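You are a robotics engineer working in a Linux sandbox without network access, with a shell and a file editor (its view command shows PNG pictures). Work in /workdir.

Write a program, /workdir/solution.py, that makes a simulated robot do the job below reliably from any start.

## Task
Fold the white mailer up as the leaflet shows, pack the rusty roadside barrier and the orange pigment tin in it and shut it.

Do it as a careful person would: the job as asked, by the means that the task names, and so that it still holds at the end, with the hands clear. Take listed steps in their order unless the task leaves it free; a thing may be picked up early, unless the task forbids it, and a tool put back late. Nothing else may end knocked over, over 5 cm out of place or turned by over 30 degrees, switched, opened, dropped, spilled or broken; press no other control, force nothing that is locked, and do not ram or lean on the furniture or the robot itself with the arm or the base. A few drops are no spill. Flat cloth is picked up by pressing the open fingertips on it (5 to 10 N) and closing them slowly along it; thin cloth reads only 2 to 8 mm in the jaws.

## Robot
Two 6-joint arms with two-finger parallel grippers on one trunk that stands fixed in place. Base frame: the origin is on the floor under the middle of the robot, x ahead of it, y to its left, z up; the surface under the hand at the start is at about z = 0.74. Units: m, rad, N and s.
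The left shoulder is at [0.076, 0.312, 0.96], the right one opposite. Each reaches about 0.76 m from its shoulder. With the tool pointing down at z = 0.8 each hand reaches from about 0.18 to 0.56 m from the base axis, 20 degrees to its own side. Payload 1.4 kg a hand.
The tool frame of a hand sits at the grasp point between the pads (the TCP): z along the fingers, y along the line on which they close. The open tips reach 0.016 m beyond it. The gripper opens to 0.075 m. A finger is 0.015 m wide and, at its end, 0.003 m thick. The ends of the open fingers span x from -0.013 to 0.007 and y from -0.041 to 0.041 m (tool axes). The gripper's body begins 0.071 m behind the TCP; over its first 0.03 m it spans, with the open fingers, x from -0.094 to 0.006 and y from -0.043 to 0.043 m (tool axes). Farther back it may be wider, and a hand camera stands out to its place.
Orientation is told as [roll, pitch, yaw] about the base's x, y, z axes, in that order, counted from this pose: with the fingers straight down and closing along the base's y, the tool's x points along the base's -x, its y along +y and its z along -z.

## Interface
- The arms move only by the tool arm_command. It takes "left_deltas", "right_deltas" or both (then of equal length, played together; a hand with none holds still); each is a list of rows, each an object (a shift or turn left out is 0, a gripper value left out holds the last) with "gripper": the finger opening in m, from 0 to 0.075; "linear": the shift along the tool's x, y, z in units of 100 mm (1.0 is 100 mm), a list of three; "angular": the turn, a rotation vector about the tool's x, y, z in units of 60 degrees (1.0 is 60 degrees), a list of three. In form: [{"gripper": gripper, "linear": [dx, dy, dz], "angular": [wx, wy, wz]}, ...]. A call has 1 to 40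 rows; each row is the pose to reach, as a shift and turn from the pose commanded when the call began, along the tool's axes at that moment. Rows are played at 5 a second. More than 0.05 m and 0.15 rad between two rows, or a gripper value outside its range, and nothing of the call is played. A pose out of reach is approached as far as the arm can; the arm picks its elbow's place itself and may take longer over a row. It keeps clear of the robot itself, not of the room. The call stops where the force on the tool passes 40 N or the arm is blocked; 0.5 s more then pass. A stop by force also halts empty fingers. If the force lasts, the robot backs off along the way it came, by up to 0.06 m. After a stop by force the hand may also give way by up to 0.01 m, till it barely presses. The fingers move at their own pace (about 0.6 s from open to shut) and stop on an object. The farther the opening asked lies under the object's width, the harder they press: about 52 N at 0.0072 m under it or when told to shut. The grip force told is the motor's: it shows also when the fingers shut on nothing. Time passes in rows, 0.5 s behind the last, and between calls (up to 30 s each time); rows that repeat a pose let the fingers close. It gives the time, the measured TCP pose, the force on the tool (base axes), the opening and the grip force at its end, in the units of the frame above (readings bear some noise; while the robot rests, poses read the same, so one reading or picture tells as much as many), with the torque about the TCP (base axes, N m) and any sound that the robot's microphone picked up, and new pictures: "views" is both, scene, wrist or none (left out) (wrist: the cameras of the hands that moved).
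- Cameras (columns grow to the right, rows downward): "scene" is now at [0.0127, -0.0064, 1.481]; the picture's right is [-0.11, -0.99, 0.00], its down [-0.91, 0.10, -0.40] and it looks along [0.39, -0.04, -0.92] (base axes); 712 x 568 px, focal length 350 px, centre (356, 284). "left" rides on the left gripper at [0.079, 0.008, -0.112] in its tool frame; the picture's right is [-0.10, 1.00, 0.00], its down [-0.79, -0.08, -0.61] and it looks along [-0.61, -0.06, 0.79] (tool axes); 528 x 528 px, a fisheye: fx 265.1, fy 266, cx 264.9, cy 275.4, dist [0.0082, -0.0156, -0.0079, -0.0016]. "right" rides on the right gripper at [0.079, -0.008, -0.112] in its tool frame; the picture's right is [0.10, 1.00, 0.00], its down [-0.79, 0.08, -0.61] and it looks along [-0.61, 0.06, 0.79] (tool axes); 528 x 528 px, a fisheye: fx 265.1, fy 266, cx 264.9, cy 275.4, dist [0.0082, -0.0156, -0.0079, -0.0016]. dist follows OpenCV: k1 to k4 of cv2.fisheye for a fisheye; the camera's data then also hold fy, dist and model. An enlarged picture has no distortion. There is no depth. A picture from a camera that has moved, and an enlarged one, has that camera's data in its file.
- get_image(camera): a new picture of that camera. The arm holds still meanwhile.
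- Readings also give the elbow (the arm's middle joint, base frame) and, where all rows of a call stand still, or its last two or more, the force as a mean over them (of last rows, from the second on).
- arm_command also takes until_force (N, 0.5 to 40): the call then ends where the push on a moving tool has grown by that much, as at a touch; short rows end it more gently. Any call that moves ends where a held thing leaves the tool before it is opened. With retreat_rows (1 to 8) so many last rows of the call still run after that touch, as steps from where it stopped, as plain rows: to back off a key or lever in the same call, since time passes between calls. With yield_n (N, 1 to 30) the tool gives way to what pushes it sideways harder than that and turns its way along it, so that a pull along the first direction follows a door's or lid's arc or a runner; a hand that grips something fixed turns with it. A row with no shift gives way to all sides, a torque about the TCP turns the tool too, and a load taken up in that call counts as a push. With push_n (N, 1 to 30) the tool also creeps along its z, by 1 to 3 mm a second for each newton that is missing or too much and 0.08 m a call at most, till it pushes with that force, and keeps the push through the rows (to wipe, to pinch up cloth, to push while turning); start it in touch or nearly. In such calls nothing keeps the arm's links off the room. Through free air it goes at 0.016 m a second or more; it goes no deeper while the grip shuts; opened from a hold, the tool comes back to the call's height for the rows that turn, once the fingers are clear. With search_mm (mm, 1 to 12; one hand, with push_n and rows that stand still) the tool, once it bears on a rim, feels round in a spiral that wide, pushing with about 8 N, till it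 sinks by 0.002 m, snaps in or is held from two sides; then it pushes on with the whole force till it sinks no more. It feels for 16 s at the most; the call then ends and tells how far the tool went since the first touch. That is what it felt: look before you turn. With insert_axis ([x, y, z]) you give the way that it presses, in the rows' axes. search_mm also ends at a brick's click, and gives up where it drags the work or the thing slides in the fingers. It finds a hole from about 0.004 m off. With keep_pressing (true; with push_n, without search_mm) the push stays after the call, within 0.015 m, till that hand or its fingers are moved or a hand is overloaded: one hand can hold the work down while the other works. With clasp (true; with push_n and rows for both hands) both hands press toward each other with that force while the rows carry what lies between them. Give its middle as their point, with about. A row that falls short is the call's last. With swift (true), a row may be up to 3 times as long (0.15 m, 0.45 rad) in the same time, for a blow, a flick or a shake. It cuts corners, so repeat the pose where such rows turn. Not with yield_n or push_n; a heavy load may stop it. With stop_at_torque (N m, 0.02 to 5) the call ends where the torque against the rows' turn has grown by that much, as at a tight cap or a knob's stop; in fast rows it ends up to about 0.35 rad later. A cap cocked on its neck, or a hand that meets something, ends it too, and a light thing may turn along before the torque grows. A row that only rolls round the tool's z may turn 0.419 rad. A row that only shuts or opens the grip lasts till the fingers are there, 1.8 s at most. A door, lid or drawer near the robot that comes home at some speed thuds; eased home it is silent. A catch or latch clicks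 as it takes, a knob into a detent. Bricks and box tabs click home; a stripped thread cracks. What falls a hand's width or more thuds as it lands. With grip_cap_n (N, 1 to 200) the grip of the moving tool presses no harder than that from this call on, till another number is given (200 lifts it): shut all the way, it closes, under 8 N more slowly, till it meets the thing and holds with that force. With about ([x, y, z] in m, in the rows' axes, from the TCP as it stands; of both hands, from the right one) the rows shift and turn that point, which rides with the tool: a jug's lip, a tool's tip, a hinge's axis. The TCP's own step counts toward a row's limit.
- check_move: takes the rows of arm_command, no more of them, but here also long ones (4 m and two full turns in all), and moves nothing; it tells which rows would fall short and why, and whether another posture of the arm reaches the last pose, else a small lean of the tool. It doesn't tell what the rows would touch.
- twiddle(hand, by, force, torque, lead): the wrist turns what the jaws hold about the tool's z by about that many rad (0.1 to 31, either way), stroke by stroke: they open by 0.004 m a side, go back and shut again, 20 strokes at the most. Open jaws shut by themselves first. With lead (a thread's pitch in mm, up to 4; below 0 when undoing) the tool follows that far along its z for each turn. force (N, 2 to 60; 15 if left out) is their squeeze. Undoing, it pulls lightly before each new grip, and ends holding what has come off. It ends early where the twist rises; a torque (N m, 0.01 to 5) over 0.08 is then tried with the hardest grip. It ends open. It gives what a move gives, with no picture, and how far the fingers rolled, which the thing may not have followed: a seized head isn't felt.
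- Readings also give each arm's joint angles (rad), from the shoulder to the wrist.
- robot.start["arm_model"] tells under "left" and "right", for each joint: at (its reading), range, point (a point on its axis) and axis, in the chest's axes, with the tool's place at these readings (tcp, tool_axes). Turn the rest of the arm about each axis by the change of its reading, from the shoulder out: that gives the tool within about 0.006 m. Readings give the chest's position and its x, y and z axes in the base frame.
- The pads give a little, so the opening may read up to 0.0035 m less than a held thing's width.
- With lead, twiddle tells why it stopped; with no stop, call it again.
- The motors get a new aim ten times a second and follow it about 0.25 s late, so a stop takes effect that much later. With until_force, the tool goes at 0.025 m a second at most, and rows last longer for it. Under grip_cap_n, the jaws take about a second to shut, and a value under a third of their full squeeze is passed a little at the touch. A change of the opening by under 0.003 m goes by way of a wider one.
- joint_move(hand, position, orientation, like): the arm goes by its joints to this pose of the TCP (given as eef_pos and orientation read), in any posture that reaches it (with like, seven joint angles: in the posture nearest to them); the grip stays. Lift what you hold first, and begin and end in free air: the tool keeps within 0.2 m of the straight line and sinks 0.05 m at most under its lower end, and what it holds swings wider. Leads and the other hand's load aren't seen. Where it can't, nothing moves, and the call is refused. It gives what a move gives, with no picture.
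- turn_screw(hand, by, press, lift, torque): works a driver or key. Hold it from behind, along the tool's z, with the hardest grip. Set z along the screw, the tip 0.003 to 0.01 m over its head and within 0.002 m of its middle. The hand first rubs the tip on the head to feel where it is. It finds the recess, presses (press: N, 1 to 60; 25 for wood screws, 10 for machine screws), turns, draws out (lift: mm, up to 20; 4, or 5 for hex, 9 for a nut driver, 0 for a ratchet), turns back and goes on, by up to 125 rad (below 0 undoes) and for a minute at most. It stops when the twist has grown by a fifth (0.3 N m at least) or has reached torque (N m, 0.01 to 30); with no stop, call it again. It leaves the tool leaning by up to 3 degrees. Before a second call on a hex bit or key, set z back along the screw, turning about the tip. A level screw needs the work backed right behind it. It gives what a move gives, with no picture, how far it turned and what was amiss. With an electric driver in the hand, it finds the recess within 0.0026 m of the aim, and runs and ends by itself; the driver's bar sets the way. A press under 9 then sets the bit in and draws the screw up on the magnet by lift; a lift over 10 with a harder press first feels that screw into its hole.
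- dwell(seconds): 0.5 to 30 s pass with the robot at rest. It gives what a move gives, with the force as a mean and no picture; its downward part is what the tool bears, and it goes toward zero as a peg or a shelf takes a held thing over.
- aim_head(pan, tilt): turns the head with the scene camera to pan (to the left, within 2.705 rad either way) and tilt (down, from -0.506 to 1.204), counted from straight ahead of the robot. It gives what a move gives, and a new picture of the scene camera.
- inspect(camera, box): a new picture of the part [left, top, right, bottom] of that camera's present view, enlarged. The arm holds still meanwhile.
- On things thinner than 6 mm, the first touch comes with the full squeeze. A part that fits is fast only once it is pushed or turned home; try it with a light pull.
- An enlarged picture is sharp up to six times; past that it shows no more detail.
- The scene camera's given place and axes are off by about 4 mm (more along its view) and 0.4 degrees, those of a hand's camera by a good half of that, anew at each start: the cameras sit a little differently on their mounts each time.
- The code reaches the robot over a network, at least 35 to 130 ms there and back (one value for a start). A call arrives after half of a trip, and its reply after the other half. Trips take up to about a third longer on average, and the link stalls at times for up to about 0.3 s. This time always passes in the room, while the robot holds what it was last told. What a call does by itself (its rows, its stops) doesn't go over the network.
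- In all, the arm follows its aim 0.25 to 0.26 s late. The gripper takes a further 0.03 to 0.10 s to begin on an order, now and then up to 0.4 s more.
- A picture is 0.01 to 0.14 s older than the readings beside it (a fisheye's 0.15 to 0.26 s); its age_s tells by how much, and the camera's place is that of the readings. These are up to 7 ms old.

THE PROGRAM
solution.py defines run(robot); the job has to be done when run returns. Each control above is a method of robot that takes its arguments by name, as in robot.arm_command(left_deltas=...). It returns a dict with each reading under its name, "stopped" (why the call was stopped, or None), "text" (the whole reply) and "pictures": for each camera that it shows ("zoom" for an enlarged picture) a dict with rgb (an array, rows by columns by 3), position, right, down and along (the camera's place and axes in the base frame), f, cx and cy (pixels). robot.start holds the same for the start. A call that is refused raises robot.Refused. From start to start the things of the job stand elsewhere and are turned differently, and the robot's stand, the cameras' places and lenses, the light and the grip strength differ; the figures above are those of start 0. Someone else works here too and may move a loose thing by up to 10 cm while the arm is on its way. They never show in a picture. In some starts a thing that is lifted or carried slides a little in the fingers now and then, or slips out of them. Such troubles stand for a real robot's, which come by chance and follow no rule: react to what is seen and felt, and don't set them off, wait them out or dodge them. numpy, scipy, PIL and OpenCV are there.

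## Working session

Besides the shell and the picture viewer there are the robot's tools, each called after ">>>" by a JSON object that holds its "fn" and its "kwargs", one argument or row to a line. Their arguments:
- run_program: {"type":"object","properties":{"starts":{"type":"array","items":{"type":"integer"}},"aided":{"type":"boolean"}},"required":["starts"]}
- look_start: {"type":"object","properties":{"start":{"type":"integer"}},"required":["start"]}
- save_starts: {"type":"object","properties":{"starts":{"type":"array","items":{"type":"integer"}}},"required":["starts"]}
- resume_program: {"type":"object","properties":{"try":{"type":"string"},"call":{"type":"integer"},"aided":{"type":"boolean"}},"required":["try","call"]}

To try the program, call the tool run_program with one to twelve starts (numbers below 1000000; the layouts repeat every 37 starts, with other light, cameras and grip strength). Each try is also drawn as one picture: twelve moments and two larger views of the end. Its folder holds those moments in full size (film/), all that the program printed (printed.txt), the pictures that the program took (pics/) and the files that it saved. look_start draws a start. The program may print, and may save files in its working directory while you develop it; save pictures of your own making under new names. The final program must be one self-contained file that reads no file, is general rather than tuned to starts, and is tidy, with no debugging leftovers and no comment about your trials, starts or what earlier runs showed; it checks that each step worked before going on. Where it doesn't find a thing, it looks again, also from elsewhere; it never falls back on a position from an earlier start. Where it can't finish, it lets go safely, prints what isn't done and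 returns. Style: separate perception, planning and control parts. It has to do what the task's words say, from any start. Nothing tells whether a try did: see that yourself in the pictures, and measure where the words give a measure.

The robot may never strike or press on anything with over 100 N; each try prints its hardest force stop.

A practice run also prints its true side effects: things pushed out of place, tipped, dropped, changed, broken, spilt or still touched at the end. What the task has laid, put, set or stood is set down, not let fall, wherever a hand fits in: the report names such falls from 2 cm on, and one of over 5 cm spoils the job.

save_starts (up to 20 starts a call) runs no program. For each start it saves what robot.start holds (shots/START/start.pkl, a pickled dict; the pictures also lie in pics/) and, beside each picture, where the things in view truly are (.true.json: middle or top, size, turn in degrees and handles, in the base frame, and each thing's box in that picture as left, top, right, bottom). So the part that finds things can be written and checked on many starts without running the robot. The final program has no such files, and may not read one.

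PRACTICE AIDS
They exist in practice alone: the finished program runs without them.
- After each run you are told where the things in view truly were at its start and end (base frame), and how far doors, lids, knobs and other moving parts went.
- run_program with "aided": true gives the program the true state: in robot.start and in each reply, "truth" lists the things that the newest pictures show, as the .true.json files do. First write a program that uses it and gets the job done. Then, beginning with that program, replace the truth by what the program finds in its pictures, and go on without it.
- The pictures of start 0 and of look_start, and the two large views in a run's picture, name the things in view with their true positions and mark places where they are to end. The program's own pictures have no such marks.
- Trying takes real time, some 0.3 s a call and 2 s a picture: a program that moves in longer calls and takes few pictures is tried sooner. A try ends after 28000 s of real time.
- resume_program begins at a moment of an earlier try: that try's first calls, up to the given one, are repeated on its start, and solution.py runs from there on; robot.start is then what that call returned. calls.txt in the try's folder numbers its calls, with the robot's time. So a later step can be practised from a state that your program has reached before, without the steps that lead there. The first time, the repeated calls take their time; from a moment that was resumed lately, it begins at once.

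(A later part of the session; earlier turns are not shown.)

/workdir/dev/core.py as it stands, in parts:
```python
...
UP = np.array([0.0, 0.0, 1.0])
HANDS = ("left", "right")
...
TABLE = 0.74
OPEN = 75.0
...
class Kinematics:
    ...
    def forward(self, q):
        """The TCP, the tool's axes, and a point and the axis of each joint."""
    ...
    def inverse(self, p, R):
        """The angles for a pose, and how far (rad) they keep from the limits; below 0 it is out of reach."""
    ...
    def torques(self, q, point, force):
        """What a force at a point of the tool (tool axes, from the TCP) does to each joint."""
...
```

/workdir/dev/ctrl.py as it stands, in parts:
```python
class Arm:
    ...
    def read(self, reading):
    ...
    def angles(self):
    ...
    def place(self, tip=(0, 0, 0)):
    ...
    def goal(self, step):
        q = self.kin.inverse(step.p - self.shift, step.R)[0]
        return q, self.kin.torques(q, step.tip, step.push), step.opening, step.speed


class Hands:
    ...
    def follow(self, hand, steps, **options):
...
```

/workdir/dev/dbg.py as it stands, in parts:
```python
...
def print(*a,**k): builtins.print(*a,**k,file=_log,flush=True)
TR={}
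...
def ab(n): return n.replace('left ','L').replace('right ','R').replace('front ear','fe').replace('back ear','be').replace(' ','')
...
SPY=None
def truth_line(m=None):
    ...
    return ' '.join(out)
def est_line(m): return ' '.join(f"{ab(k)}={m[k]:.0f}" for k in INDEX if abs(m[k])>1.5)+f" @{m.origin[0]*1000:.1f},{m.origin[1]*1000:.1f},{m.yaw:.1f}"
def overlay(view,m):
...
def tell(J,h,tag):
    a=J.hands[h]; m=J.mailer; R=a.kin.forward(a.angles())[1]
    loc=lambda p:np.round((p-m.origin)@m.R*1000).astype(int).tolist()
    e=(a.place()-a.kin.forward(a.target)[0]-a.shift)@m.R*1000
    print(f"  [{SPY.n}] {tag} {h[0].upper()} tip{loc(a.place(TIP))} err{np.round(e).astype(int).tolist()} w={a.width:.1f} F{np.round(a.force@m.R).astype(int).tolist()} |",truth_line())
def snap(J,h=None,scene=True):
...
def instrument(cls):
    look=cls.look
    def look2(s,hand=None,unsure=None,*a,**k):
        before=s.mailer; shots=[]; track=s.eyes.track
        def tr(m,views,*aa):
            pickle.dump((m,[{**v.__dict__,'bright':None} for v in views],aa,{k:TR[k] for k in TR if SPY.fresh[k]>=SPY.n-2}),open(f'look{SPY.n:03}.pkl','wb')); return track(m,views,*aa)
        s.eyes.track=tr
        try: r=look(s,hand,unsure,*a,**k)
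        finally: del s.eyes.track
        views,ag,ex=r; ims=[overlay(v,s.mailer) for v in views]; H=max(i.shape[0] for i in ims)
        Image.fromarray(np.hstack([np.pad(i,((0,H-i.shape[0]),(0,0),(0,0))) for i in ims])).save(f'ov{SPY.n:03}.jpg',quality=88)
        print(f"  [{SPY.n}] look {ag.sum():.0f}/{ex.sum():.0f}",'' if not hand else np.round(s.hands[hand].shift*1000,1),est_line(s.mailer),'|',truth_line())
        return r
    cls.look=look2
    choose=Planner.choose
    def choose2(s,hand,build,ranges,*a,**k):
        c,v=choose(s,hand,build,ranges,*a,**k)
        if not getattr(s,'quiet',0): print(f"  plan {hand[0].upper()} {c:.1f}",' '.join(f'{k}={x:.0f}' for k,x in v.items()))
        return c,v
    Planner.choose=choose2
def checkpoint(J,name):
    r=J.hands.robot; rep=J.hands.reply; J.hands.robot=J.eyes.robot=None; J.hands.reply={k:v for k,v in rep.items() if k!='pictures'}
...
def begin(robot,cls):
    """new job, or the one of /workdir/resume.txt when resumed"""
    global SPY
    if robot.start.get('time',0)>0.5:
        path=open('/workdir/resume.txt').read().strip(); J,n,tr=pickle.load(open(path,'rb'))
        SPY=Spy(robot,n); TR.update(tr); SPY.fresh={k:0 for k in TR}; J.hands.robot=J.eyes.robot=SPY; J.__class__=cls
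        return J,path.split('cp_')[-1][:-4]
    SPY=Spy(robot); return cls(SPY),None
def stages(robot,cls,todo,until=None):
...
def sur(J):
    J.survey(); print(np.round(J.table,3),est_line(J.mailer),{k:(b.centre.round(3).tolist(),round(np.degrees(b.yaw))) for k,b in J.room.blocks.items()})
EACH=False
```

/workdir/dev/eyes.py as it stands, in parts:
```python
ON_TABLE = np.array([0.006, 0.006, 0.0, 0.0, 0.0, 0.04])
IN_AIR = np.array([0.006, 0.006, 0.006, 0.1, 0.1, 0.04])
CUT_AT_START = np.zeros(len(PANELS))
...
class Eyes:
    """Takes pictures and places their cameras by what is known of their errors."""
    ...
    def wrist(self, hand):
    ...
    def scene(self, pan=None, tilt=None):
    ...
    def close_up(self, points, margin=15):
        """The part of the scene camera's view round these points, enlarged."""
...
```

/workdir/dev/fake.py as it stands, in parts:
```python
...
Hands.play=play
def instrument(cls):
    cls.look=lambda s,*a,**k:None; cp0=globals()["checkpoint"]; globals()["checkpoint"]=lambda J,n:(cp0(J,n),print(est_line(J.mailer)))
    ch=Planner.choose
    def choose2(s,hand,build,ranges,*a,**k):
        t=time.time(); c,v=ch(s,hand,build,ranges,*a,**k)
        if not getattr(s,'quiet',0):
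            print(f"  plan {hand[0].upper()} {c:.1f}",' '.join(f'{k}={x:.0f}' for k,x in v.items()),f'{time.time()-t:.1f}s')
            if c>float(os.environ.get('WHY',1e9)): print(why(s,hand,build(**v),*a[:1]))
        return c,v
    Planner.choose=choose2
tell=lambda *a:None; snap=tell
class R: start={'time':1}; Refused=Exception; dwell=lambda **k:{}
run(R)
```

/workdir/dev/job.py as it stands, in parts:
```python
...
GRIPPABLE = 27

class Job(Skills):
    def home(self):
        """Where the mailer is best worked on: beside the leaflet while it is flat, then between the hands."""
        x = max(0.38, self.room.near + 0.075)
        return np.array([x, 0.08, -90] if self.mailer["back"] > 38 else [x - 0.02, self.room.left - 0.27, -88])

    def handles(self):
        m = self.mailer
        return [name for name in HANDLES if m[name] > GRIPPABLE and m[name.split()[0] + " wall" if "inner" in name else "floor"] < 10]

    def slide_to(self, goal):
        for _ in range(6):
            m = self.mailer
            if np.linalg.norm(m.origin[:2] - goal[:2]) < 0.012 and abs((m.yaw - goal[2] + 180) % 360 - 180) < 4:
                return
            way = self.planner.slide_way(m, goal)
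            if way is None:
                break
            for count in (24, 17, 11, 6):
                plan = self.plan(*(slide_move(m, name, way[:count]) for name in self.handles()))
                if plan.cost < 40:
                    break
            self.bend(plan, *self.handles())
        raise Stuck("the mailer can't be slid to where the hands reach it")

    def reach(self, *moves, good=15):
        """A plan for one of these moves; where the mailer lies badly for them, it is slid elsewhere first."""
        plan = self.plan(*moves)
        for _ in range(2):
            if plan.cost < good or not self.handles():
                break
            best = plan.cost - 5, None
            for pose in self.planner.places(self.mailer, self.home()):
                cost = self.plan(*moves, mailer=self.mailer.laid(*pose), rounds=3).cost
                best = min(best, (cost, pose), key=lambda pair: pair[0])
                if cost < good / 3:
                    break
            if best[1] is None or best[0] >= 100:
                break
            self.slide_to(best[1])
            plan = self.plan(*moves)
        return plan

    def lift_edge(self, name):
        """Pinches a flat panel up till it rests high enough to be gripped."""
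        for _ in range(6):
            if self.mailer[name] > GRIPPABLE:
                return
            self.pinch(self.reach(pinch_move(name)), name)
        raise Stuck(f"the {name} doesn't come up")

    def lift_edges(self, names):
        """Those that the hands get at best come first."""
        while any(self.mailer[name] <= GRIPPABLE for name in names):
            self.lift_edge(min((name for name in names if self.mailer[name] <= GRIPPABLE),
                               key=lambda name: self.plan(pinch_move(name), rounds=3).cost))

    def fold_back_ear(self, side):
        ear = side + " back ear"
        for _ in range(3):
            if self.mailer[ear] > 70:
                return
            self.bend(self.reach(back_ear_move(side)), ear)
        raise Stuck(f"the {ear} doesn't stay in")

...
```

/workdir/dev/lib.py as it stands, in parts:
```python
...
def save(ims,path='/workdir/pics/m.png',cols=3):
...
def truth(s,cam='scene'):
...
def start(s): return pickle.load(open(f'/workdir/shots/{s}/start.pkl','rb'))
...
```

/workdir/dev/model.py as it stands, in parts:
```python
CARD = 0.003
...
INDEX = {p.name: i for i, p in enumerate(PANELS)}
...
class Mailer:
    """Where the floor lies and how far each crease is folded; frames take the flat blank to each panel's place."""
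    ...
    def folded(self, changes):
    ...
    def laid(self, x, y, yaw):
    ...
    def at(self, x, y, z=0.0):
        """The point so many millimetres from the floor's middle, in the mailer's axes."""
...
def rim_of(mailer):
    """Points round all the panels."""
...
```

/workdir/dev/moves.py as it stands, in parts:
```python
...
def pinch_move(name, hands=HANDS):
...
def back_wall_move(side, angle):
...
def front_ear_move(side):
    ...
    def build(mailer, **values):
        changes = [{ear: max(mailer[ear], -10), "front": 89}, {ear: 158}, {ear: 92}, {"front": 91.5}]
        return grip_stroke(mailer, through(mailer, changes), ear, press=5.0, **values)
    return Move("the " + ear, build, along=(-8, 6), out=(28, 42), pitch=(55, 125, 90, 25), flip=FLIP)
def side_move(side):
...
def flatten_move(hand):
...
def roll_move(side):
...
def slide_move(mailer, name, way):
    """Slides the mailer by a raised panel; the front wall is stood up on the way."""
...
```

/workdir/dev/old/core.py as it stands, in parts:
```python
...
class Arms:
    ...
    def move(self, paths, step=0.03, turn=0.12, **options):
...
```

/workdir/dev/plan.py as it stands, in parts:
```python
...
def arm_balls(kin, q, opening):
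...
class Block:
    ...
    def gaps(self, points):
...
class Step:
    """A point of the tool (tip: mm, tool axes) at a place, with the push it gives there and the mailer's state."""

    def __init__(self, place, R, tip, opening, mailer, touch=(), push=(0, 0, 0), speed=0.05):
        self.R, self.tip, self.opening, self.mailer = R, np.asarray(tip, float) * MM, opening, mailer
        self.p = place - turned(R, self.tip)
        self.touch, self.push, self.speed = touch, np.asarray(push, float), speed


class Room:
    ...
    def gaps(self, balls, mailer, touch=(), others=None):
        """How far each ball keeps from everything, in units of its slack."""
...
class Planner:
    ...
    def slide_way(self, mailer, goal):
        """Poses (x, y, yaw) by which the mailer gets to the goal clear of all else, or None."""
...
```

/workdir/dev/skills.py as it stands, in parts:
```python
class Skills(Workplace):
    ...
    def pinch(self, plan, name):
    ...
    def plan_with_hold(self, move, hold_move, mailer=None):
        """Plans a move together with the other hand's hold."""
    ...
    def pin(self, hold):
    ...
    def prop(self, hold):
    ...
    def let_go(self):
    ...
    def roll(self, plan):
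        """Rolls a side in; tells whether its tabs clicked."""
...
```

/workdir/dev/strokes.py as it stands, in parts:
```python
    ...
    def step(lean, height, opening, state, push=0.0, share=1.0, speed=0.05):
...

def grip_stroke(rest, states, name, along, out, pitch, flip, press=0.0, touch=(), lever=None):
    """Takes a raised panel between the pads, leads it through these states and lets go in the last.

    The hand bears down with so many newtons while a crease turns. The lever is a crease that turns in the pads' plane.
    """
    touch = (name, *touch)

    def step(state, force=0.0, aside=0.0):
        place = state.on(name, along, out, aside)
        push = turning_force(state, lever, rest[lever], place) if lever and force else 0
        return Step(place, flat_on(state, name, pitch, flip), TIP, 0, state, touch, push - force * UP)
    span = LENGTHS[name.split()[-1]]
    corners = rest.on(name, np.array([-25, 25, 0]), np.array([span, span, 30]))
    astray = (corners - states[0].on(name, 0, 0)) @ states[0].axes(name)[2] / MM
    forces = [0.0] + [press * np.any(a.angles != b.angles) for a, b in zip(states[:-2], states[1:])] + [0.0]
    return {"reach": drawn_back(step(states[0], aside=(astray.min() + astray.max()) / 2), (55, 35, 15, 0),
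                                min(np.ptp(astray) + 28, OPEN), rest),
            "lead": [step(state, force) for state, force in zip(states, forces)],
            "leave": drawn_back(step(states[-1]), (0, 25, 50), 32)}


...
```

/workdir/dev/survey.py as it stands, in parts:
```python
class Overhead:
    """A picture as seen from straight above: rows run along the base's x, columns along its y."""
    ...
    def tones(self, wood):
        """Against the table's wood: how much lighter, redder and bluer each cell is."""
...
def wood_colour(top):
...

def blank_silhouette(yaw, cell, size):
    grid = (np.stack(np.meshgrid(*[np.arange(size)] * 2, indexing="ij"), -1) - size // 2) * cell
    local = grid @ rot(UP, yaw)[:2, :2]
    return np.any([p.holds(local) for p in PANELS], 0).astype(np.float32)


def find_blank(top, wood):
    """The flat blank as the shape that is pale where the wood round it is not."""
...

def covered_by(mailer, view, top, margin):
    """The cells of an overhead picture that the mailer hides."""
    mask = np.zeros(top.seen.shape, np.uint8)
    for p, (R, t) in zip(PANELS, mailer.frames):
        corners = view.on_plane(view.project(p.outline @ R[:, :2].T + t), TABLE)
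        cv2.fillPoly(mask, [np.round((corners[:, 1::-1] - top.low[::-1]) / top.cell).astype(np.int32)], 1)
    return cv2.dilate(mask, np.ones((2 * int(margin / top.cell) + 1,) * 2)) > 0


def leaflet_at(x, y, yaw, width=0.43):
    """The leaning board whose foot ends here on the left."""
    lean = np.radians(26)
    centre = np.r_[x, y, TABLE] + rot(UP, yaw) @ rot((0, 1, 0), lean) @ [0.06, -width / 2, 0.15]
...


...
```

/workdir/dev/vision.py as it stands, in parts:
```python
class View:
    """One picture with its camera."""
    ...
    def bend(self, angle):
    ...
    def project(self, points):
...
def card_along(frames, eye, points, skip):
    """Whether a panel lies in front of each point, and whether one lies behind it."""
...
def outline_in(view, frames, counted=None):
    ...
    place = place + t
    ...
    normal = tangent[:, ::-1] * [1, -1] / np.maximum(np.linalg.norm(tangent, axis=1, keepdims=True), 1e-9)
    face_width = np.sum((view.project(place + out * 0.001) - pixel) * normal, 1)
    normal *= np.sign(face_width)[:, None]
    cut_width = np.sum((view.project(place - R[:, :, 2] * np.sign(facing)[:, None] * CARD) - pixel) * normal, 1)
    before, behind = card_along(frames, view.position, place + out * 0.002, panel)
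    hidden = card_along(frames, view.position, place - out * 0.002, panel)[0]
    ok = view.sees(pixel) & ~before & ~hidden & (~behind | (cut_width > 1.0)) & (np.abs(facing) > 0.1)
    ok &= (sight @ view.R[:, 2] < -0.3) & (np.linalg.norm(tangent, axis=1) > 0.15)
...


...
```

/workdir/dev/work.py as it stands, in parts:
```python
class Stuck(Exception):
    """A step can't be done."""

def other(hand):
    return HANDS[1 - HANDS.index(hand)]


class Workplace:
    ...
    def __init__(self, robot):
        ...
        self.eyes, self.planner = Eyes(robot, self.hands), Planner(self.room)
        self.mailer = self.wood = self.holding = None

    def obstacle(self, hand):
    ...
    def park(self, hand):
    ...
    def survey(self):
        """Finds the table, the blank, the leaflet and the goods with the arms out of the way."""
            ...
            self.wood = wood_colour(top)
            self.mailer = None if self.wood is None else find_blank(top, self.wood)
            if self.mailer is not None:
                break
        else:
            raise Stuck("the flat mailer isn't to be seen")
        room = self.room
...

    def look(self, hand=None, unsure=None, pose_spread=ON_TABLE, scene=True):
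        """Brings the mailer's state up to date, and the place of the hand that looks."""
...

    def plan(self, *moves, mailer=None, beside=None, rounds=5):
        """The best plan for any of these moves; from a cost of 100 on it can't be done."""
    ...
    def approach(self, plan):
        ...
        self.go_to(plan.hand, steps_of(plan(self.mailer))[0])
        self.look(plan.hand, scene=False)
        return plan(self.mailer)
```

View /workdir/pics/m.png

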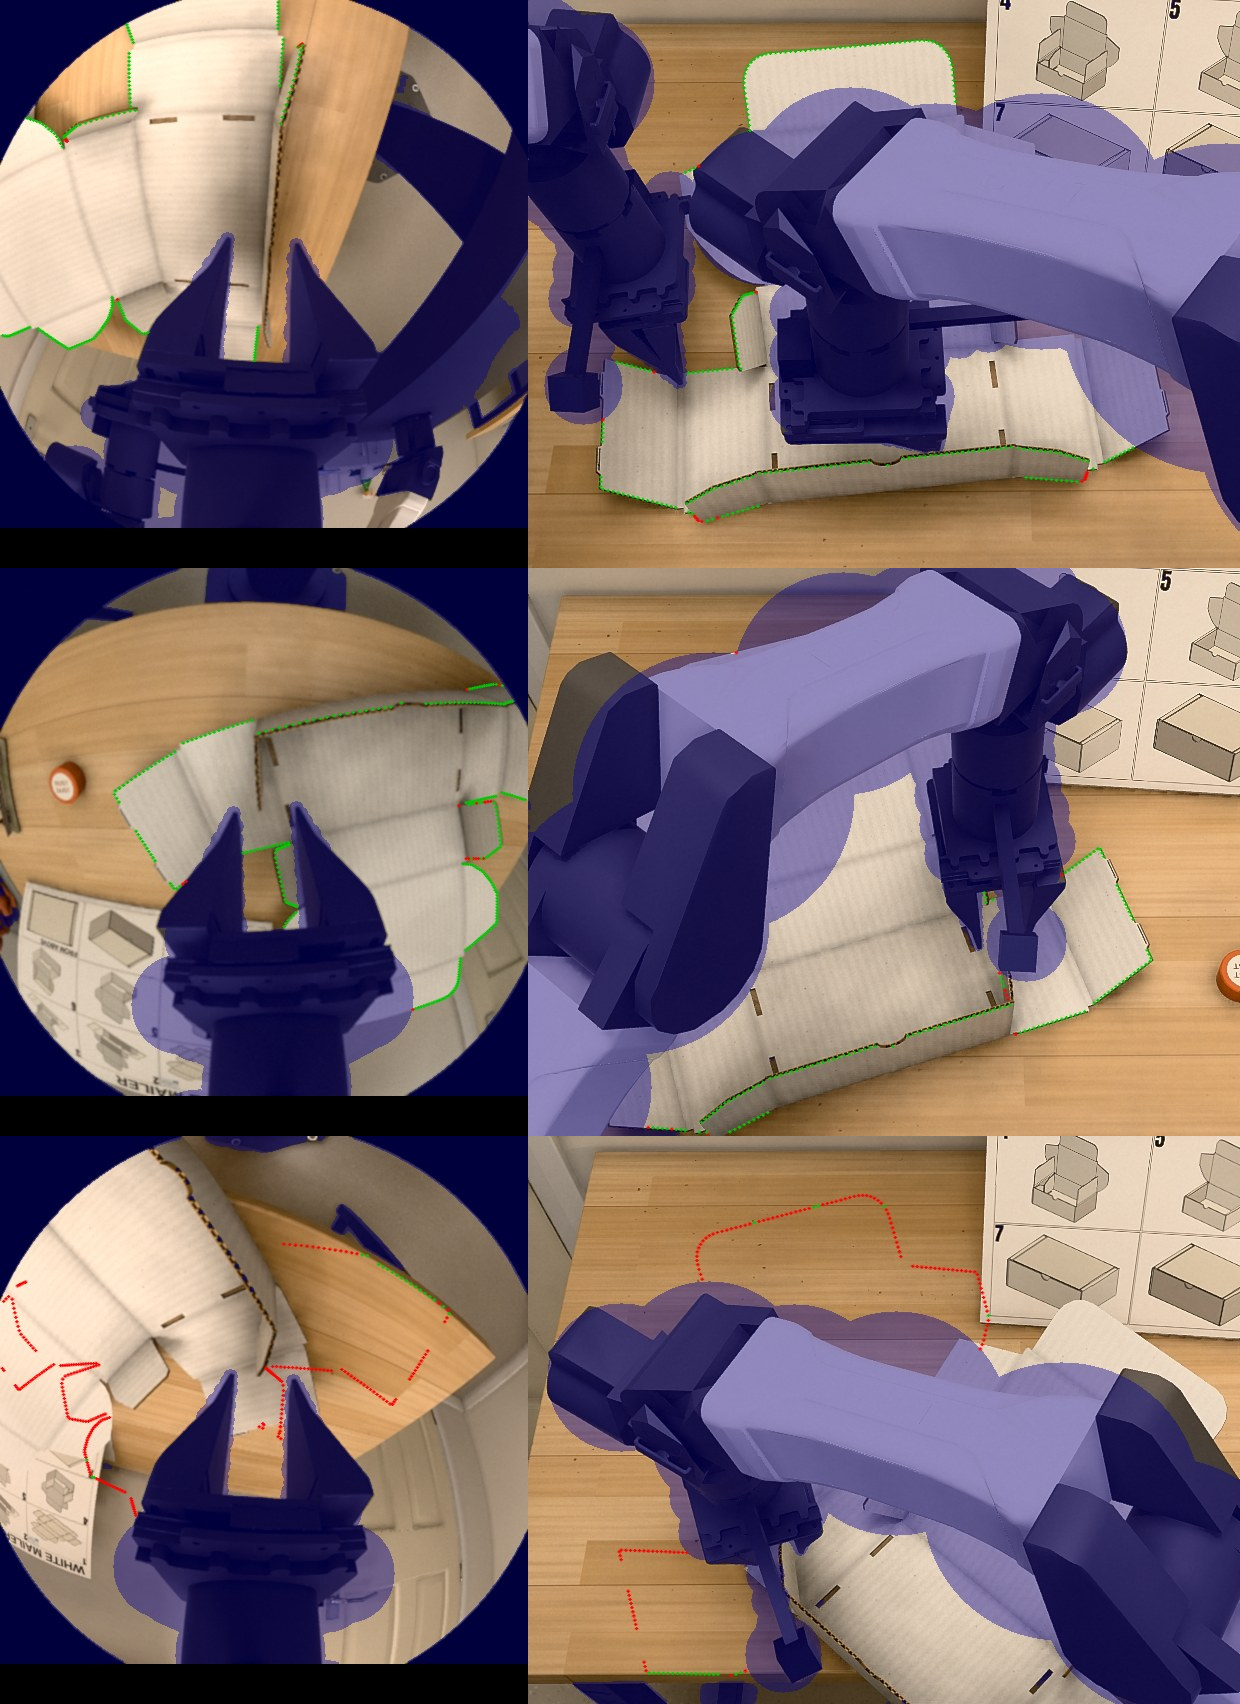

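```bash
cd /workdir
python3 - <<'E'
p='dev/vision.py'; s=open(p).read()
old=s[s.index("    face_width = np.sum("):s.index("    before, behind = card_along(frames, view.position, place + out")]
new='''    face_width = np.sum((view.project(place + out * 0.001) - pixel) * normal, 1)
    cut_width = np.sum((view.project(place - R[:, :, 2] * np.sign(facing)[:, None] * CARD) - pixel) * normal, 1)
    edge_on = (np.abs(facing) <= 0.1) & (np.sum(sight * out, 1) > 0.3) & (np.abs(cut_width) > 1.5)
    sense = np.sign(np.where(edge_on, cut_width, face_width))
    normal, cut_width = normal * sense[:, None], cut_width * sense
'''
s=s.replace(old,new).replace("(~behind | (cut_width > 1.0)) & (np.abs(facing) > 0.1)","(~behind | (cut_width > 1.0)) & ((np.abs(facing) > 0.1) | edge_on)")
open(p,'w').write(s)

p='dev/survey.py'; s=open(p).read()
old=s[s.index("def blank_silhouette"):s.index("def covered_by")]
s=s.replace(old,'')
s=s.replace('''def leaflet_at(''','''def find_mailer(view, wood, mailer, count=1):
    """Places at which a mailer of this shape is pale where the wood round it is not, the best first."""
    cell, half = 0.005, 90
    top = Overhead(view, (0.1, -0.35), (0.75, 0.65), cell)
    frame = Overhead(view, mailer.origin[:2] - half * cell, mailer.origin[:2] + (half + 0.5) * cell, cell)
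    light, _, blue = top.tones(wood)
    pale = np.clip(np.minimum((blue - 0.06) / 0.08, (light + blue + 0.45) / 0.15), 0, 1)
    pale = np.pad(np.where(top.seen & (light > -0.9), 2 * pale - 1, 0), half).astype(np.float32)
    found = []
    for yaw in range(-180, 180, 4):
        shape = covered_by(mailer.laid(*mailer.origin[:2], yaw), view, frame, 0).astype(np.float32)
        ring = cv2.dilate(shape, np.ones((9, 9))) - shape
        match = cv2.matchTemplate(pale, shape / shape.sum() - ring / ring.sum(), cv2.TM_CCORR) / 2
        found.append((match.max(), *top.xy.reshape(-1, 2)[match.argmax()], yaw))
    found = np.array(found)
    peaks = found[(found[:, 0] >= np.roll(found[:, 0], 1)) & (found[:, 0] >= np.roll(found[:, 0], -1))]
    return [mailer.laid(*pose) for score, *pose in sorted(peaks.tolist(), reverse=True)[:count] if score > 0.35]


def leaflet_at(''')
open(p,'w').write(s)

p='dev/plan.py'; s=open(p).read()
s=s.replace('''    """A point of the tool (tip: mm, tool axes) at a place, with the push it gives there and the mailer's state."""

    def __init__(self, place, R, tip, opening, mailer, touch=(), push=(0, 0, 0), speed=0.05):''','''    """A point of the tool (tip: mm, tool axes) at a place, the mailer's state, and the push there or at a bearing."""

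    def __init__(self, place, R, tip, opening, mailer, touch=(), push=(0, 0, 0), speed=0.05, bearing=None):''')
s=s.replace('''np.asarray(push, float), speed
''','''np.asarray(push, float), speed
        self.bearing = place if bearing is None else bearing
''')
open(p,'w').write(s)
p='dev/ctrl.py'; s=open(p).read()
s=s.replace("self.kin.torques(q, step.tip, step.push)","self.kin.torques(q, (step.bearing - step.p) @ step.R, step.push)")
open(p,'w').write(s)
p='dev/strokes.py'; s=open(p).read()
s=s.replace('''press=0.0, touch=(), lever=None):''','''press=0.0, touch=(), lever=None, bearing=None):''')
s=s.replace('''    The hand bears down with so many newtons while a crease turns. The lever is a crease that turns in the pads' plane.
''','''    While a crease turns, the hand presses down with so many newtons, at the grip or at the bearing (X, Y).
    The lever is a crease that turns in the pads' plane.
''')
s=s.replace('''touch, push - force * UP)
''','''touch, push - force * UP,
                    bearing=bearing and state.at(*bearing))
''')
open(p,'w').write(s)
p='dev/moves.py'; s=open(p).read()
s=s.replace('''ear, press=5.0, **values)''','''ear, press=4.0, bearing=(0, -61.5), **values)''')
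s=s.replace('''changes = [{ear: max(mailer[ear], -10), "front": 89}, {ear: 158}, {ear: 92}, {"front": 91.5}]''','''changes = [{ear: mailer[ear], "front": 88}, {ear: 160}, {ear: 90}, {"front": 90}]''')
open(p,'w').write(s)

p='dev/work.py'; s=open(p).read()
s=s.replace('''def other(hand):''','''class Astray(Exception):
    """Things aren't as a stroke took them to be."""


def other(hand):''')
s=s.replace('''            self.mailer = None if self.wood is None else find_blank(top, self.wood)
            if self.mailer is not None:
                break
''','''            found = [] if self.wood is None else find_mailer(view, self.wood, Mailer([0.4, 0.15, TABLE], np.eye(3)))
            if found:
                self.mailer = found[0]
                break
''')
old=s[s.index("    def look(self"):s.index("    def plan(self")]
new='''    def look(self, hand=None, unsure=None, scene=True):
        """Brings the mailer's state up to date, and the place of the hand that looks."""
        views = [self.eyes.wrist(hand)] if hand else []
        hub = views[0].hub if hand else None
        if scene:
            views.append(self.eyes.close_up(rim_of(self.mailer)))
        self.unsure.update(unsure or {})
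        mailer, agreed, expected = self.eyes.track(self.mailer, views, self.unsure)
        if agreed.sum() < 0.5 * expected.sum():
            raise Astray
        self.mailer, self.unsure = mailer, {}
        if hand:
            self.hands[hand].shift = views[0].hub - hub
        return views, agreed, expected

    def withdraw(self, hand):
        """Opens a hand a little and draws it back and up."""
        arm = self.hands[hand]
        p, R = arm.kin.forward(arm.angles())[:2]
        if self.room.gaps(arm_balls(arm.kin, arm.angles(), arm.width), self.mailer).min() < 3:
            way = [Step(p + shift, R, (0, 0, 0), min(arm.width + 14, OPEN), None)
                   for shift in (0 * UP, -0.03 * R[:, 2], -0.05 * R[:, 2] + 0.05 * UP)]
            arm.shift = np.zeros(3)
            self.hands.follow(hand, [step for step in way if arm.kin.inverse(step.p, R)[1] > 0] or way[:1])

    def find_again(self):
        """Takes the hands away and looks for the mailer all over the table."""
        self.holding = None
        for hand in HANDS:
            self.withdraw(hand)
        for hand in sorted(HANDS, key=lambda hand: -self.hands[hand].place()[2]):
            self.park(hand)
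        for pan, tilt in ((0.0, 1.15), (0.3, 1.1), (-0.3, 1.1), (0.0, 1.15)):
            view, best = self.eyes.scene(pan, tilt), (0.55, None)
            unsure = {**{name: (self.mailer[name] - 20, self.mailer[name] + 20) for name in INDEX
                         if self.mailer[name] > 10 and name != "floor"}, **self.unsure}
            for guess in find_mailer(view, self.wood, self.mailer, 3):
                mailer, agreed, expected = self.eyes.track(guess, [self.eyes.close_up(rim_of(guess))], unsure, LOOSE)
                best = max(best, (agreed.sum() / max(expected.sum(), 50), mailer), key=lambda pair: pair[0])
                if best[0] > 0.75:
                    break
            if best[1] is not None:
                self.mailer, self.unsure = best[1], {}
                return
        raise Stuck("the mailer isn't to be seen")

'''
s=s.replace(old,new)
s=s.replace("self.mailer = self.wood = self.holding = None","self.mailer = self.wood = self.holding = None\n        self.unsure = {}")
s=s.replace('''        self.look(plan.hand, scene=False)
        return plan(self.mailer)''','''        planned = self.mailer
        self.look(plan.hand, scene=False)
        if np.linalg.norm(self.mailer.at(0, -100) - planned.at(0, -100)) > 0.02:
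            raise Astray
        return plan(self.mailer)''')
open(p,'w').write(s)

p='dev/eyes.py'; s=open(p).read()
s=s.replace("IN_AIR = np.array([0.006, 0.006, 0.006, 0.1, 0.1, 0.04])","LOOSE = np.array([0.015, 0.015, 0.0, 0.0, 0.0, 0.08])")
open(p,'w').write(s)

p='dev/job.py'; s=open(p).read()
s=s.replace('''class Job(Skills):
''','''class Job(Skills):
    def achieve(self, what, done, act, tries=4):
        """Acts till the pictures show it done."""
        for _ in range(tries):
            if done():
                return
            try:
                act()
            except Astray:
                self.find_again()
        if not done():
            raise Stuck(what)

''')
old=s[s.index("    def slide_to"):s.index("    def reach(")]
s=s.replace(old,'''    def slide_to(self, goal):
        def there():
            m = self.mailer
            return np.linalg.norm(m.origin[:2] - goal[:2]) < 0.012 and abs((m.yaw - goal[2] + 180) % 360 - 180) < 4

        def slide():
            way = self.planner.slide_way(self.mailer, goal)
            if way is None:
                raise Stuck("the mailer has no free way to where the hands reach it")
            for count in (24, 17, 11, 6):
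                plan = self.plan(*(slide_move(self.mailer, name, way[:count]) for name in self.handles()))
                if plan.cost < 40:
                    break
            self.bend(plan, *self.handles())
        self.achieve("the mailer can't be slid to where the hands reach it", there, slide, 6)

''')
old=s[s.index("    def lift_edge("):s.index("    def lift_edges")]
s=s.replace(old,'''    def lift_edge(self, name):
        """Pinches a flat panel up till it rests high enough to be gripped."""
        self.achieve(f"the {name} doesn't come up", lambda: self.mailer[name] > GRIPPABLE,
                     lambda: self.pinch(self.reach(pinch_move(name)), name), 7)

''')
s=s[:s.index("    def fold_back_ear")]+'''    def fold_ear(self, ear, move):
        self.achieve(f"the {ear} doesn't stay in", lambda: self.mailer[ear] > 70,
                     lambda: self.bend(self.reach(move), ear, ear.split()[1]))

    def raise_back(self):
        """Lifts the back wall by an ear till it rests half way up."""
        def lift():
            angle = 66 if self.mailer["back"] < 15 else 95
            plan = self.reach(*(back_wall_move(side, angle) for side in HANDS), good=25)
            self.bend(plan, "back", "left back ear", "right back ear")
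        self.achieve("the back wall doesn't come up", lambda: self.mailer["back"] > 35, lift, 5)

    def stand_front(self):
        """Folds the front wall down over the floor, from where it springs back upright."""
        enough = iter((85, 84, 82, 78, 75))

        def flatten():
            plan, hold = min((self.plan_with_hold(flatten_move(hand), side_pin_move) for hand in HANDS),
                             key=lambda pair: pair[0].cost + pair[1].cost)
            self.pin(hold)
            self.flatten(plan)
            self.let_go()
            self.look(plan.hand, {"front": (55, 105), "left front ear": (-55, 5), "right front ear": (-55, 5)})
        self.achieve("the front wall doesn't stay up", lambda: self.mailer["front"] > next(enough), flatten)

    def crease_side(self, side):
        wall, inner = side + " wall", side + " inner"
        self.achieve(f"the {wall} doesn't come up", lambda: self.mailer[wall] > 18,
                     lambda: self.bend(self.plan(side_move(side)), wall, inner))

    def roll_in(self, side, hold_move):
        upright = self.mailer.folded({"back": 91}) if hold_move is prop_move else self.mailer
        plan, hold = self.plan_with_hold(roll_move(side), hold_move, upright)
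        self.prop(hold) if hold_move is prop_move else self.pin(hold)
        self.roll(plan)
        self.let_go()
        self.look(plan.hand, {side + " wall": (20, 100), "back": (30, 100)})
'''
open(p,'w').write(s)

p='dev/dbg.py'; s=open(p).read()
s=s.replace('''            pickle.dump((m,[{**v.__dict__,'bright':None} for v in views],aa,{k:TR[k] for k in TR if SPY.fresh[k]>=SPY.n-2}),open(f'look{SPY.n:03}.pkl','wb')); return track(m,views,*aa)''','XX')
old=s[s.index("def instrument(cls):"):s.index("    choose=Planner.choose")]
s=s.replace(old,'''def instrument(cls):
    track=Eyes.track
    def track2(s,m,views,*aa):
        pickle.dump((m,[{**v.__dict__,'bright':None} for v in views],aa,{k:TR[k] for k in TR if SPY.fresh[k]>=SPY.n-2}),open(f'look{SPY.n:03}.pkl','wb'))
        r=m2,ag,ex=track(s,m,views,*aa); ims=[overlay(v,m2) for v in views]; H=max(i.shape[0] for i in ims)
        Image.fromarray(np.hstack([np.pad(i,((0,H-i.shape[0]),(0,0),(0,0))) for i in ims])).save(f'ov{SPY.n:03}.jpg',quality=88)
        print(f"  [{SPY.n}] look {ag.sum():.0f}/{ex.sum():.0f}",est_line(m2),'|',diff_line(m2))
        return r
    Eyes.track=track2
    fa=cls.find_again
    def fa2(s): print('  !! ASTRAY',traceback.format_exc().strip().split('\\n')[-3].strip()[-60:]); return fa(s)
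    cls.find_again=fa2
''')
s=s.replace('''def est_line(m): return ' '.join(f"{ab(k)}={m[k]:.0f}" for k in INDEX if abs(m[k])>1.5)+f" @{m.origin[0]*1000:.1f},{m.origin[1]*1000:.1f},{m.yaw:.1f}"''','''def est_line(m): return ' '.join(f"{ab(k)}={m[k]:.0f}" for k in INDEX if abs(m[k])>3.5)+f" @{m.origin[0]*1000:.0f},{m.origin[1]*1000:.0f},{m.yaw:.0f}"
def diff_line(m):
    t=TR.get('white mailer')
    if not t: return ''
    return 'true: '+' '.join(f"{ab(k)}={TR[k]:.0f}" for k in INDEX if k in TR and SPY.fresh[k]>=SPY.n-1 and abs(TR[k]-m[k])>3.5)+' '+truth_line().split('@')[-1]
LAST={}
def changes():
    out=[f"{ab(k)}={TR[k]:.0f}" for k in INDEX if k in TR and abs(TR[k]-LAST.get(k,0))>1.5]
    LAST.update({k:TR[k] for k in INDEX if k in TR and abs(TR[k]-LAST.get(k,0))>1.5})
    return ' '.join(out)+' @'+truth_line().split('@')[-1]''')
s=s.replace('''.tolist()} |",truth_line())''','''.tolist()} |",changes())''')
s=s.replace("J.__class__=cls\n","J.__class__=cls; J.__dict__.setdefault('unsure',{})\n")
s=s.replace("J.survey(); print(np.round(J.table,3),","J.survey(); r=J.room; print(np.round([r.near,r.far,r.right,r.left],3),")
s=s.replace('''        if not getattr(s,'quiet',0): print(f"  plan {hand[0].upper()} {c:.1f}",' '.join(f'{k}={x:.0f}' for k,x in v.items()))
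        return c,v
    Planner.choose=choose2
''','''        s.count=getattr(s,'count',0)+1
        return c,v
    Planner.choose=choose2
    app=cls.approach
    def app2(s,plan):
        print(f"  plan({s.planner.count}) {plan.move.what} {plan.hand[0].upper()} {plan.cost:.1f}",' '.join(f'{k}={x:.0f}' for k,x in plan.values.items())); s.planner.count=0
        return app(s,plan)
    cls.approach=app2
''')
open(p,'w').write(s)
E
cat > dev/e21.py <<'E'
EACH=True
def run(robot):
    stages(robot,Job,[('stand',Job.stand_front),
      ('rfe',lambda J:J.fold_ear('right front ear',front_ear_move('right'))),('lfe',lambda J:J.fold_ear('left front ear',front_ear_move('left'))),('rside',lambda J:J.crease_side('right')),('rroll',lambda J:J.roll_in('right',prop_move)),
      ('lside',lambda J:J.crease_side('left')),('lroll',lambda J:J.roll_in('left',pin_move))])
E
echo /workdir/runs/039_start2/cp_stand.pkl > resume.txt
./mkd.sh e21;  time python3 dev/fake.py $(cat resume.txt) 2>&1 | grep -v "^ *$" | cut -c1-200 | grep -vE "plan . [1-9][0-9][0-9]\." | head -50
cat > dev/t25.py <<'E'
import os,time,types; os.environ['PARTS']='core model vision plan survey eyes'
exec(open('/workdir/dev/lib.py').read())
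sol=types.ModuleType('sol'); sys.modules['sol']=sol; sol.Mailer=Mailer
def load(f):
    m,vs,aa,tr=pickle.load(open(f,'rb')); views=[]
    for d in vs:
        v=View.__new__(View); v.__dict__.update(d); v.bright=np.log(cv2.GaussianBlur(v.rgb[..., 2].astype(np.float32), (0, 0), 0.7) + 12); views.append(v)
    return m,views,aa,tr
if __name__=='__main__':
  for f in sys.argv[1:]:
    m,views,aa,tr=load(f); m2,ag,ex=Eyes.track(None,m,views,aa[0])
    print(f[-7:],int(ag.sum()),int(ex.sum()),{k:(round(m2[k]),round(tr[k])) for k in INDEX if k in tr and abs(m2[k]-tr[k])>3})
E
python3 dev/t25.py runs/039_start2/look{266,287,290,302,305}.pkl runs/038_start2/look{219,228,237,246}.pkl
cat > dev/t26.py <<'E'
import os,time; os.environ['PARTS']='core model vision plan survey'
exec(open('/workdir/dev/lib.py').read())
for s in range(20):
    v=View(start(s)['pictures']['scene']); dark=cv2.blur(v.rgb.max(2),(5,5))<0.28*np.percentile(v.rgb.max(2),90); v.blocked=dark
    top=Overhead(v,(0.1,-0.6),(0.95,0.75),0.005); w=wood_colour(top); t0=time.time()
    f=find_mailer(v,w,Mailer([0.4,0.15,TABLE],np.eye(3)),2); t=truth(s)['white mailer']
    print(s,[(np.round((m.origin[:2]-(t.get('middle') or t.get('centre'))[:2])*1000).tolist(),round((m.yaw-t['yaw']+180)%360-180)) for m in f],round(time.time()-t0,1))
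E
python3 dev/t26.py
```

```text
>> rfe
  plan L 6.6 along=-4 out=42 pitch=90 flip=0 1.4s
== rfe call 299 t=32 real=3
front=90 back=36 Lfe=-11 Lbe=75 Linner=47 Rfe=90 Rbe=74 Rinner=45 @400,76,-84
>> lfe
  plan L 0.8 along=-8 out=41 pitch=72 flip=-0 1.4s
== lfe call 310 t=57 real=4
front=90 back=36 Lfe=90 Lbe=75 Linner=47 Rfe=90 Rbe=74 Rinner=45 @400,76,-84
>> rside
  plan R 0.1 along=-8 out=34 pitch=11 flip=1 1.5s
== rside call 321 t=81 real=8
front=90 back=36 Lfe=90 Lbe=75 Linner=47 Rfe=90 Rbe=74 Rwall=31 Rinner=60 @400,76,-84
>> rroll
  plan R 0.0 along=1 pitch=40 tilt=45 1.2s
  plan L 0.0 along=-5 out=25 pitch=37 flip=-0 2.6s
== rroll call 346 t=139 real=12
front=90 back=93 Lfe=90 Lbe=88 Linner=47 Rfe=90 Rbe=74 Rwall=90 Rtop=90 Rinner=90 @400,76,-84
>> lside
  plan L 0.5 along=-7 out=35 pitch=29 flip=-0 1.5s
== lside call 357 t=163 real=14
front=90 back=93 Lfe=90 Lbe=88 Lwall=31 Linner=60 Rfe=90 Rbe=74 Rwall=90 Rtop=90 Rinner=90 @400,76,-84
>> lroll
  plan L 0.0 along=-12 pitch=29 tilt=45 0.9s
  plan R 3.9 x=33 y=-13 lean_x=11 lean_y=-25 roll=172 1.5s
== lroll call 377 t=217 real=17
front=90 back=93 Lfe=90 Lbe=88 Lwall=90 Ltop=90 Linner=90 Rfe=90 Rbe=74 Rwall=90 Rtop=90 Rinner=90 @400,76,-84
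266.pkl 454 475 {'left top': (-2, 1), 'right top': (-2, 1)}
287.pkl 474 498 {'left top': (-2, 1), 'left inner': (47, 44), 'right top': (-3, 1)}
290.pkl 138 144 {'left top': (-2, 1), 'right top': (-3, 1)}
302.pkl 432 461 {'right top': (-3, 1)}
305.pkl 126 131 {'left top': (-2, 1), 'right front ear': (86, 76)}
219.pkl 574 634 {'left back ear': (86, 76)}
228.pkl 505 574 {'left back ear': (88, 76)}
237.pkl 556 620 {'left back ear': (87, 76)}
246.pkl 683 745 {}
0 [([5.0, -2.0], 0), ([40.0, 88.0], -116)] 0.5
1 [([-5.0, -1.0], 2), ([80.0, 29.0], -102)] 0.5
2 [([9.0, 0.0], 2), ([29.0, 60.0], -126)] 0.5
3 [([7.0, -2.0], 0), ([7.0, -2.0], -180)] 0.4
4 [([12.0, 6.0], 1), ([77.0, -34.0], 101)] 0.4
5 [([5.0, 5.0], 0), ([75.0, -65.0], 116)] 0.4
6 [([-1.0, 4.0], 2), ([-81.0, 49.0], -110)] 0.4
7 [([4.0, 5.0], -2), ([359.0, -500.0], 94)] 0.4
8 [([5.0, 2.0], -1), ([5.0, 2.0], 179)] 0.6
9 [([8.0, 5.0], 0), ([-12.0, 65.0], -28)] 0.6
10 [([6.0, -5.0], 1), ([41.0, -75.0], 101)] 0.6
11 [([9.0, 9.0], -1), ([9.0, 4.0], 179)] 0.5
12 [([4.0, -4.0], -1), ([-1.0, 86.0], 107)] 0.5
13 [([-6.0, 3.0], 1), ([34.0, 13.0], -119)] 0.6
14 [([7.0, -6.0], -1), ([-33.0, -36.0], 123)] 0.6
15 [([-6.0, -3.0], -1), ([4.0, 87.0], -113)] 0.6
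16 [([-1.0, 4.0], 0), ([34.0, 54.0], -124)] 0.6
17 [([2.0, -7.0], 0), ([77.0, -62.0], 112)] 0.6
18 [([-4.0, 2.0], 1), ([101.0, -88.0], 137)] 0.5
19 [([-2.0, 1.0], 0), ([68.0, -64.0], 112)] 0.4
real	0m18.754s
user	0m23.568s
sys	0m0.942s
```

>>> {"fn": "resume_program", "kwargs": {
  "try": "039_start2",
  "call": 287,
  "aided": true
}}

```text
start 2: the program ran to its end; ended at 791 s after 61 calls; force stops 0; side effects: none; picture: runs/040_start2/film.png
truly, at the start (base frame, m): white mailer middle [0.426, 0.18, 0.741], turned -42.0 degrees; rusty roadside barrier middle [0.4, -0.359, 0.752], turned 166.0 degrees; white mailer inside top [0.429, 0.183, 0.743], turned -42.0 degrees; orange pigment tin middle [0.401, -0.219, 0.749], turned 87.0 degrees; white mailer right front ear middle [0.454, 0.03, 0.741], turned to -0.0 degrees (shut 90.0, open 0.0); white mailer left inner wall middle [0.277, 0.317, 0.741], turned to 0.0 degrees (shut 90.0, open 0.0); white mailer left wall top middle [0.303, 0.293, 0.741], turned to 0.0 degrees (shut 90.0, open 0.0); white mailer left back ear middle [0.398, 0.331, 0.741], turned to 0.0 degrees (shut 90.0, open 0.0); white mailer left outer wall middle [0.329, 0.269, 0.741], turned to 0.0 degrees (shut 90.0, open 0.0); mailer leaflet middle [0.687, -0.216, 0.873], turned -95.0 degrees; white mailer front wall middle [0.363, 0.111, 0.741], turned to 0.0 degrees (shut 90.0, open 0.0); white mailer left lid wing middle [0.47, 0.394, 0.741], turned to 0.0 degrees (shut 90.0, open 0.0); white mailer right inner wall middle [0.576, 0.044, 0.741], turned to 0.0 degrees (shut 90.0, open 0.0); white mailer right wall top middle [0.549, 0.068, 0.741], turned to 0.0 degrees (shut 90.0, open 0.0); white mailer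 right outer wall middle [0.523, 0.092, 0.741], turned to 0.0 degrees (shut 90.0, open 0.0); white mailer left front ear middle [0.273, 0.194, 0.741], turned to -0.0 degrees (shut 90.0, open 0.0)
truly, at the end (base frame, m): white mailer middle [0.392, 0.107, 0.768], turned -85.0 degrees; rusty roadside barrier middle [0.4, -0.359, 0.752], turned 166.0 degrees; white mailer inside top [0.397, 0.108, 0.768], turned -85.0 degrees; orange pigment tin middle [0.401, -0.219, 0.749], turned 87.0 degrees; green rag middle [0.377, -0.574, 0.761], its own corners [[0.382, -0.514, 0.742], [0.295, -0.549, 0.742], [0.452, -0.553, 0.764], [0.479, -0.562, 0.741]], 24% lying open; white mailer left inner wall middle [0.387, 0.3, 0.789], turned to 43.0 degrees (shut 90.0, open 0.0); white mailer left wall top middle [0.379, 0.274, 0.769], turned to 1.0 degrees (shut 90.0, open 0.0); white mailer left front ear middle [0.366, 0.205, 0.813], turned to 80.2 degrees (shut 90.0, open 0.0); white mailer left outer wall middle [0.382, 0.238, 0.768], turned to 0.5 degrees (shut 90.0, open 0.0)
truly, parts that move: white mailer right front ear turns from 90 (shut) to 0 (open) degrees: -0 at the start, -26.7 to 158 on the way, 80.5 at the end; white mailer left inner wall turns from 90 (shut) to 0 (open) degrees: 0 at the start, 0 to 44.3 on the way, 43 at the end; white mailer left wall top turns from 90 (shut) to 0 (open) degrees: 0 at the start, 0 to 1.3 on the way, 1 at the end; white mailer left back ear turns from 90 (shut) to 0 (open) degrees: 0 at the start, 0 to 75.7 on the way, 75.3 at the end; white mailer left outer wall turns from 90 (shut) to 0 (open) degrees: 0 at the start, -0.1 to 3.7 on the way, 0.5 at the end; white mailer front wall turns from 90 (shut) to 0 (open) degrees: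 0 at the start, 0 to 148.4 on the way, 87.1 at the end; white mailer left lid wing turns from 90 (shut) to 0 (open) degrees: 0 at the start, 0 to 0.6 on the way, 0.5 at the end; white mailer right inner wall turns from 90 (shut) to 0 (open) degrees: 0 at the start, 0 to 89.2 on the way, 47.3 at the end
```

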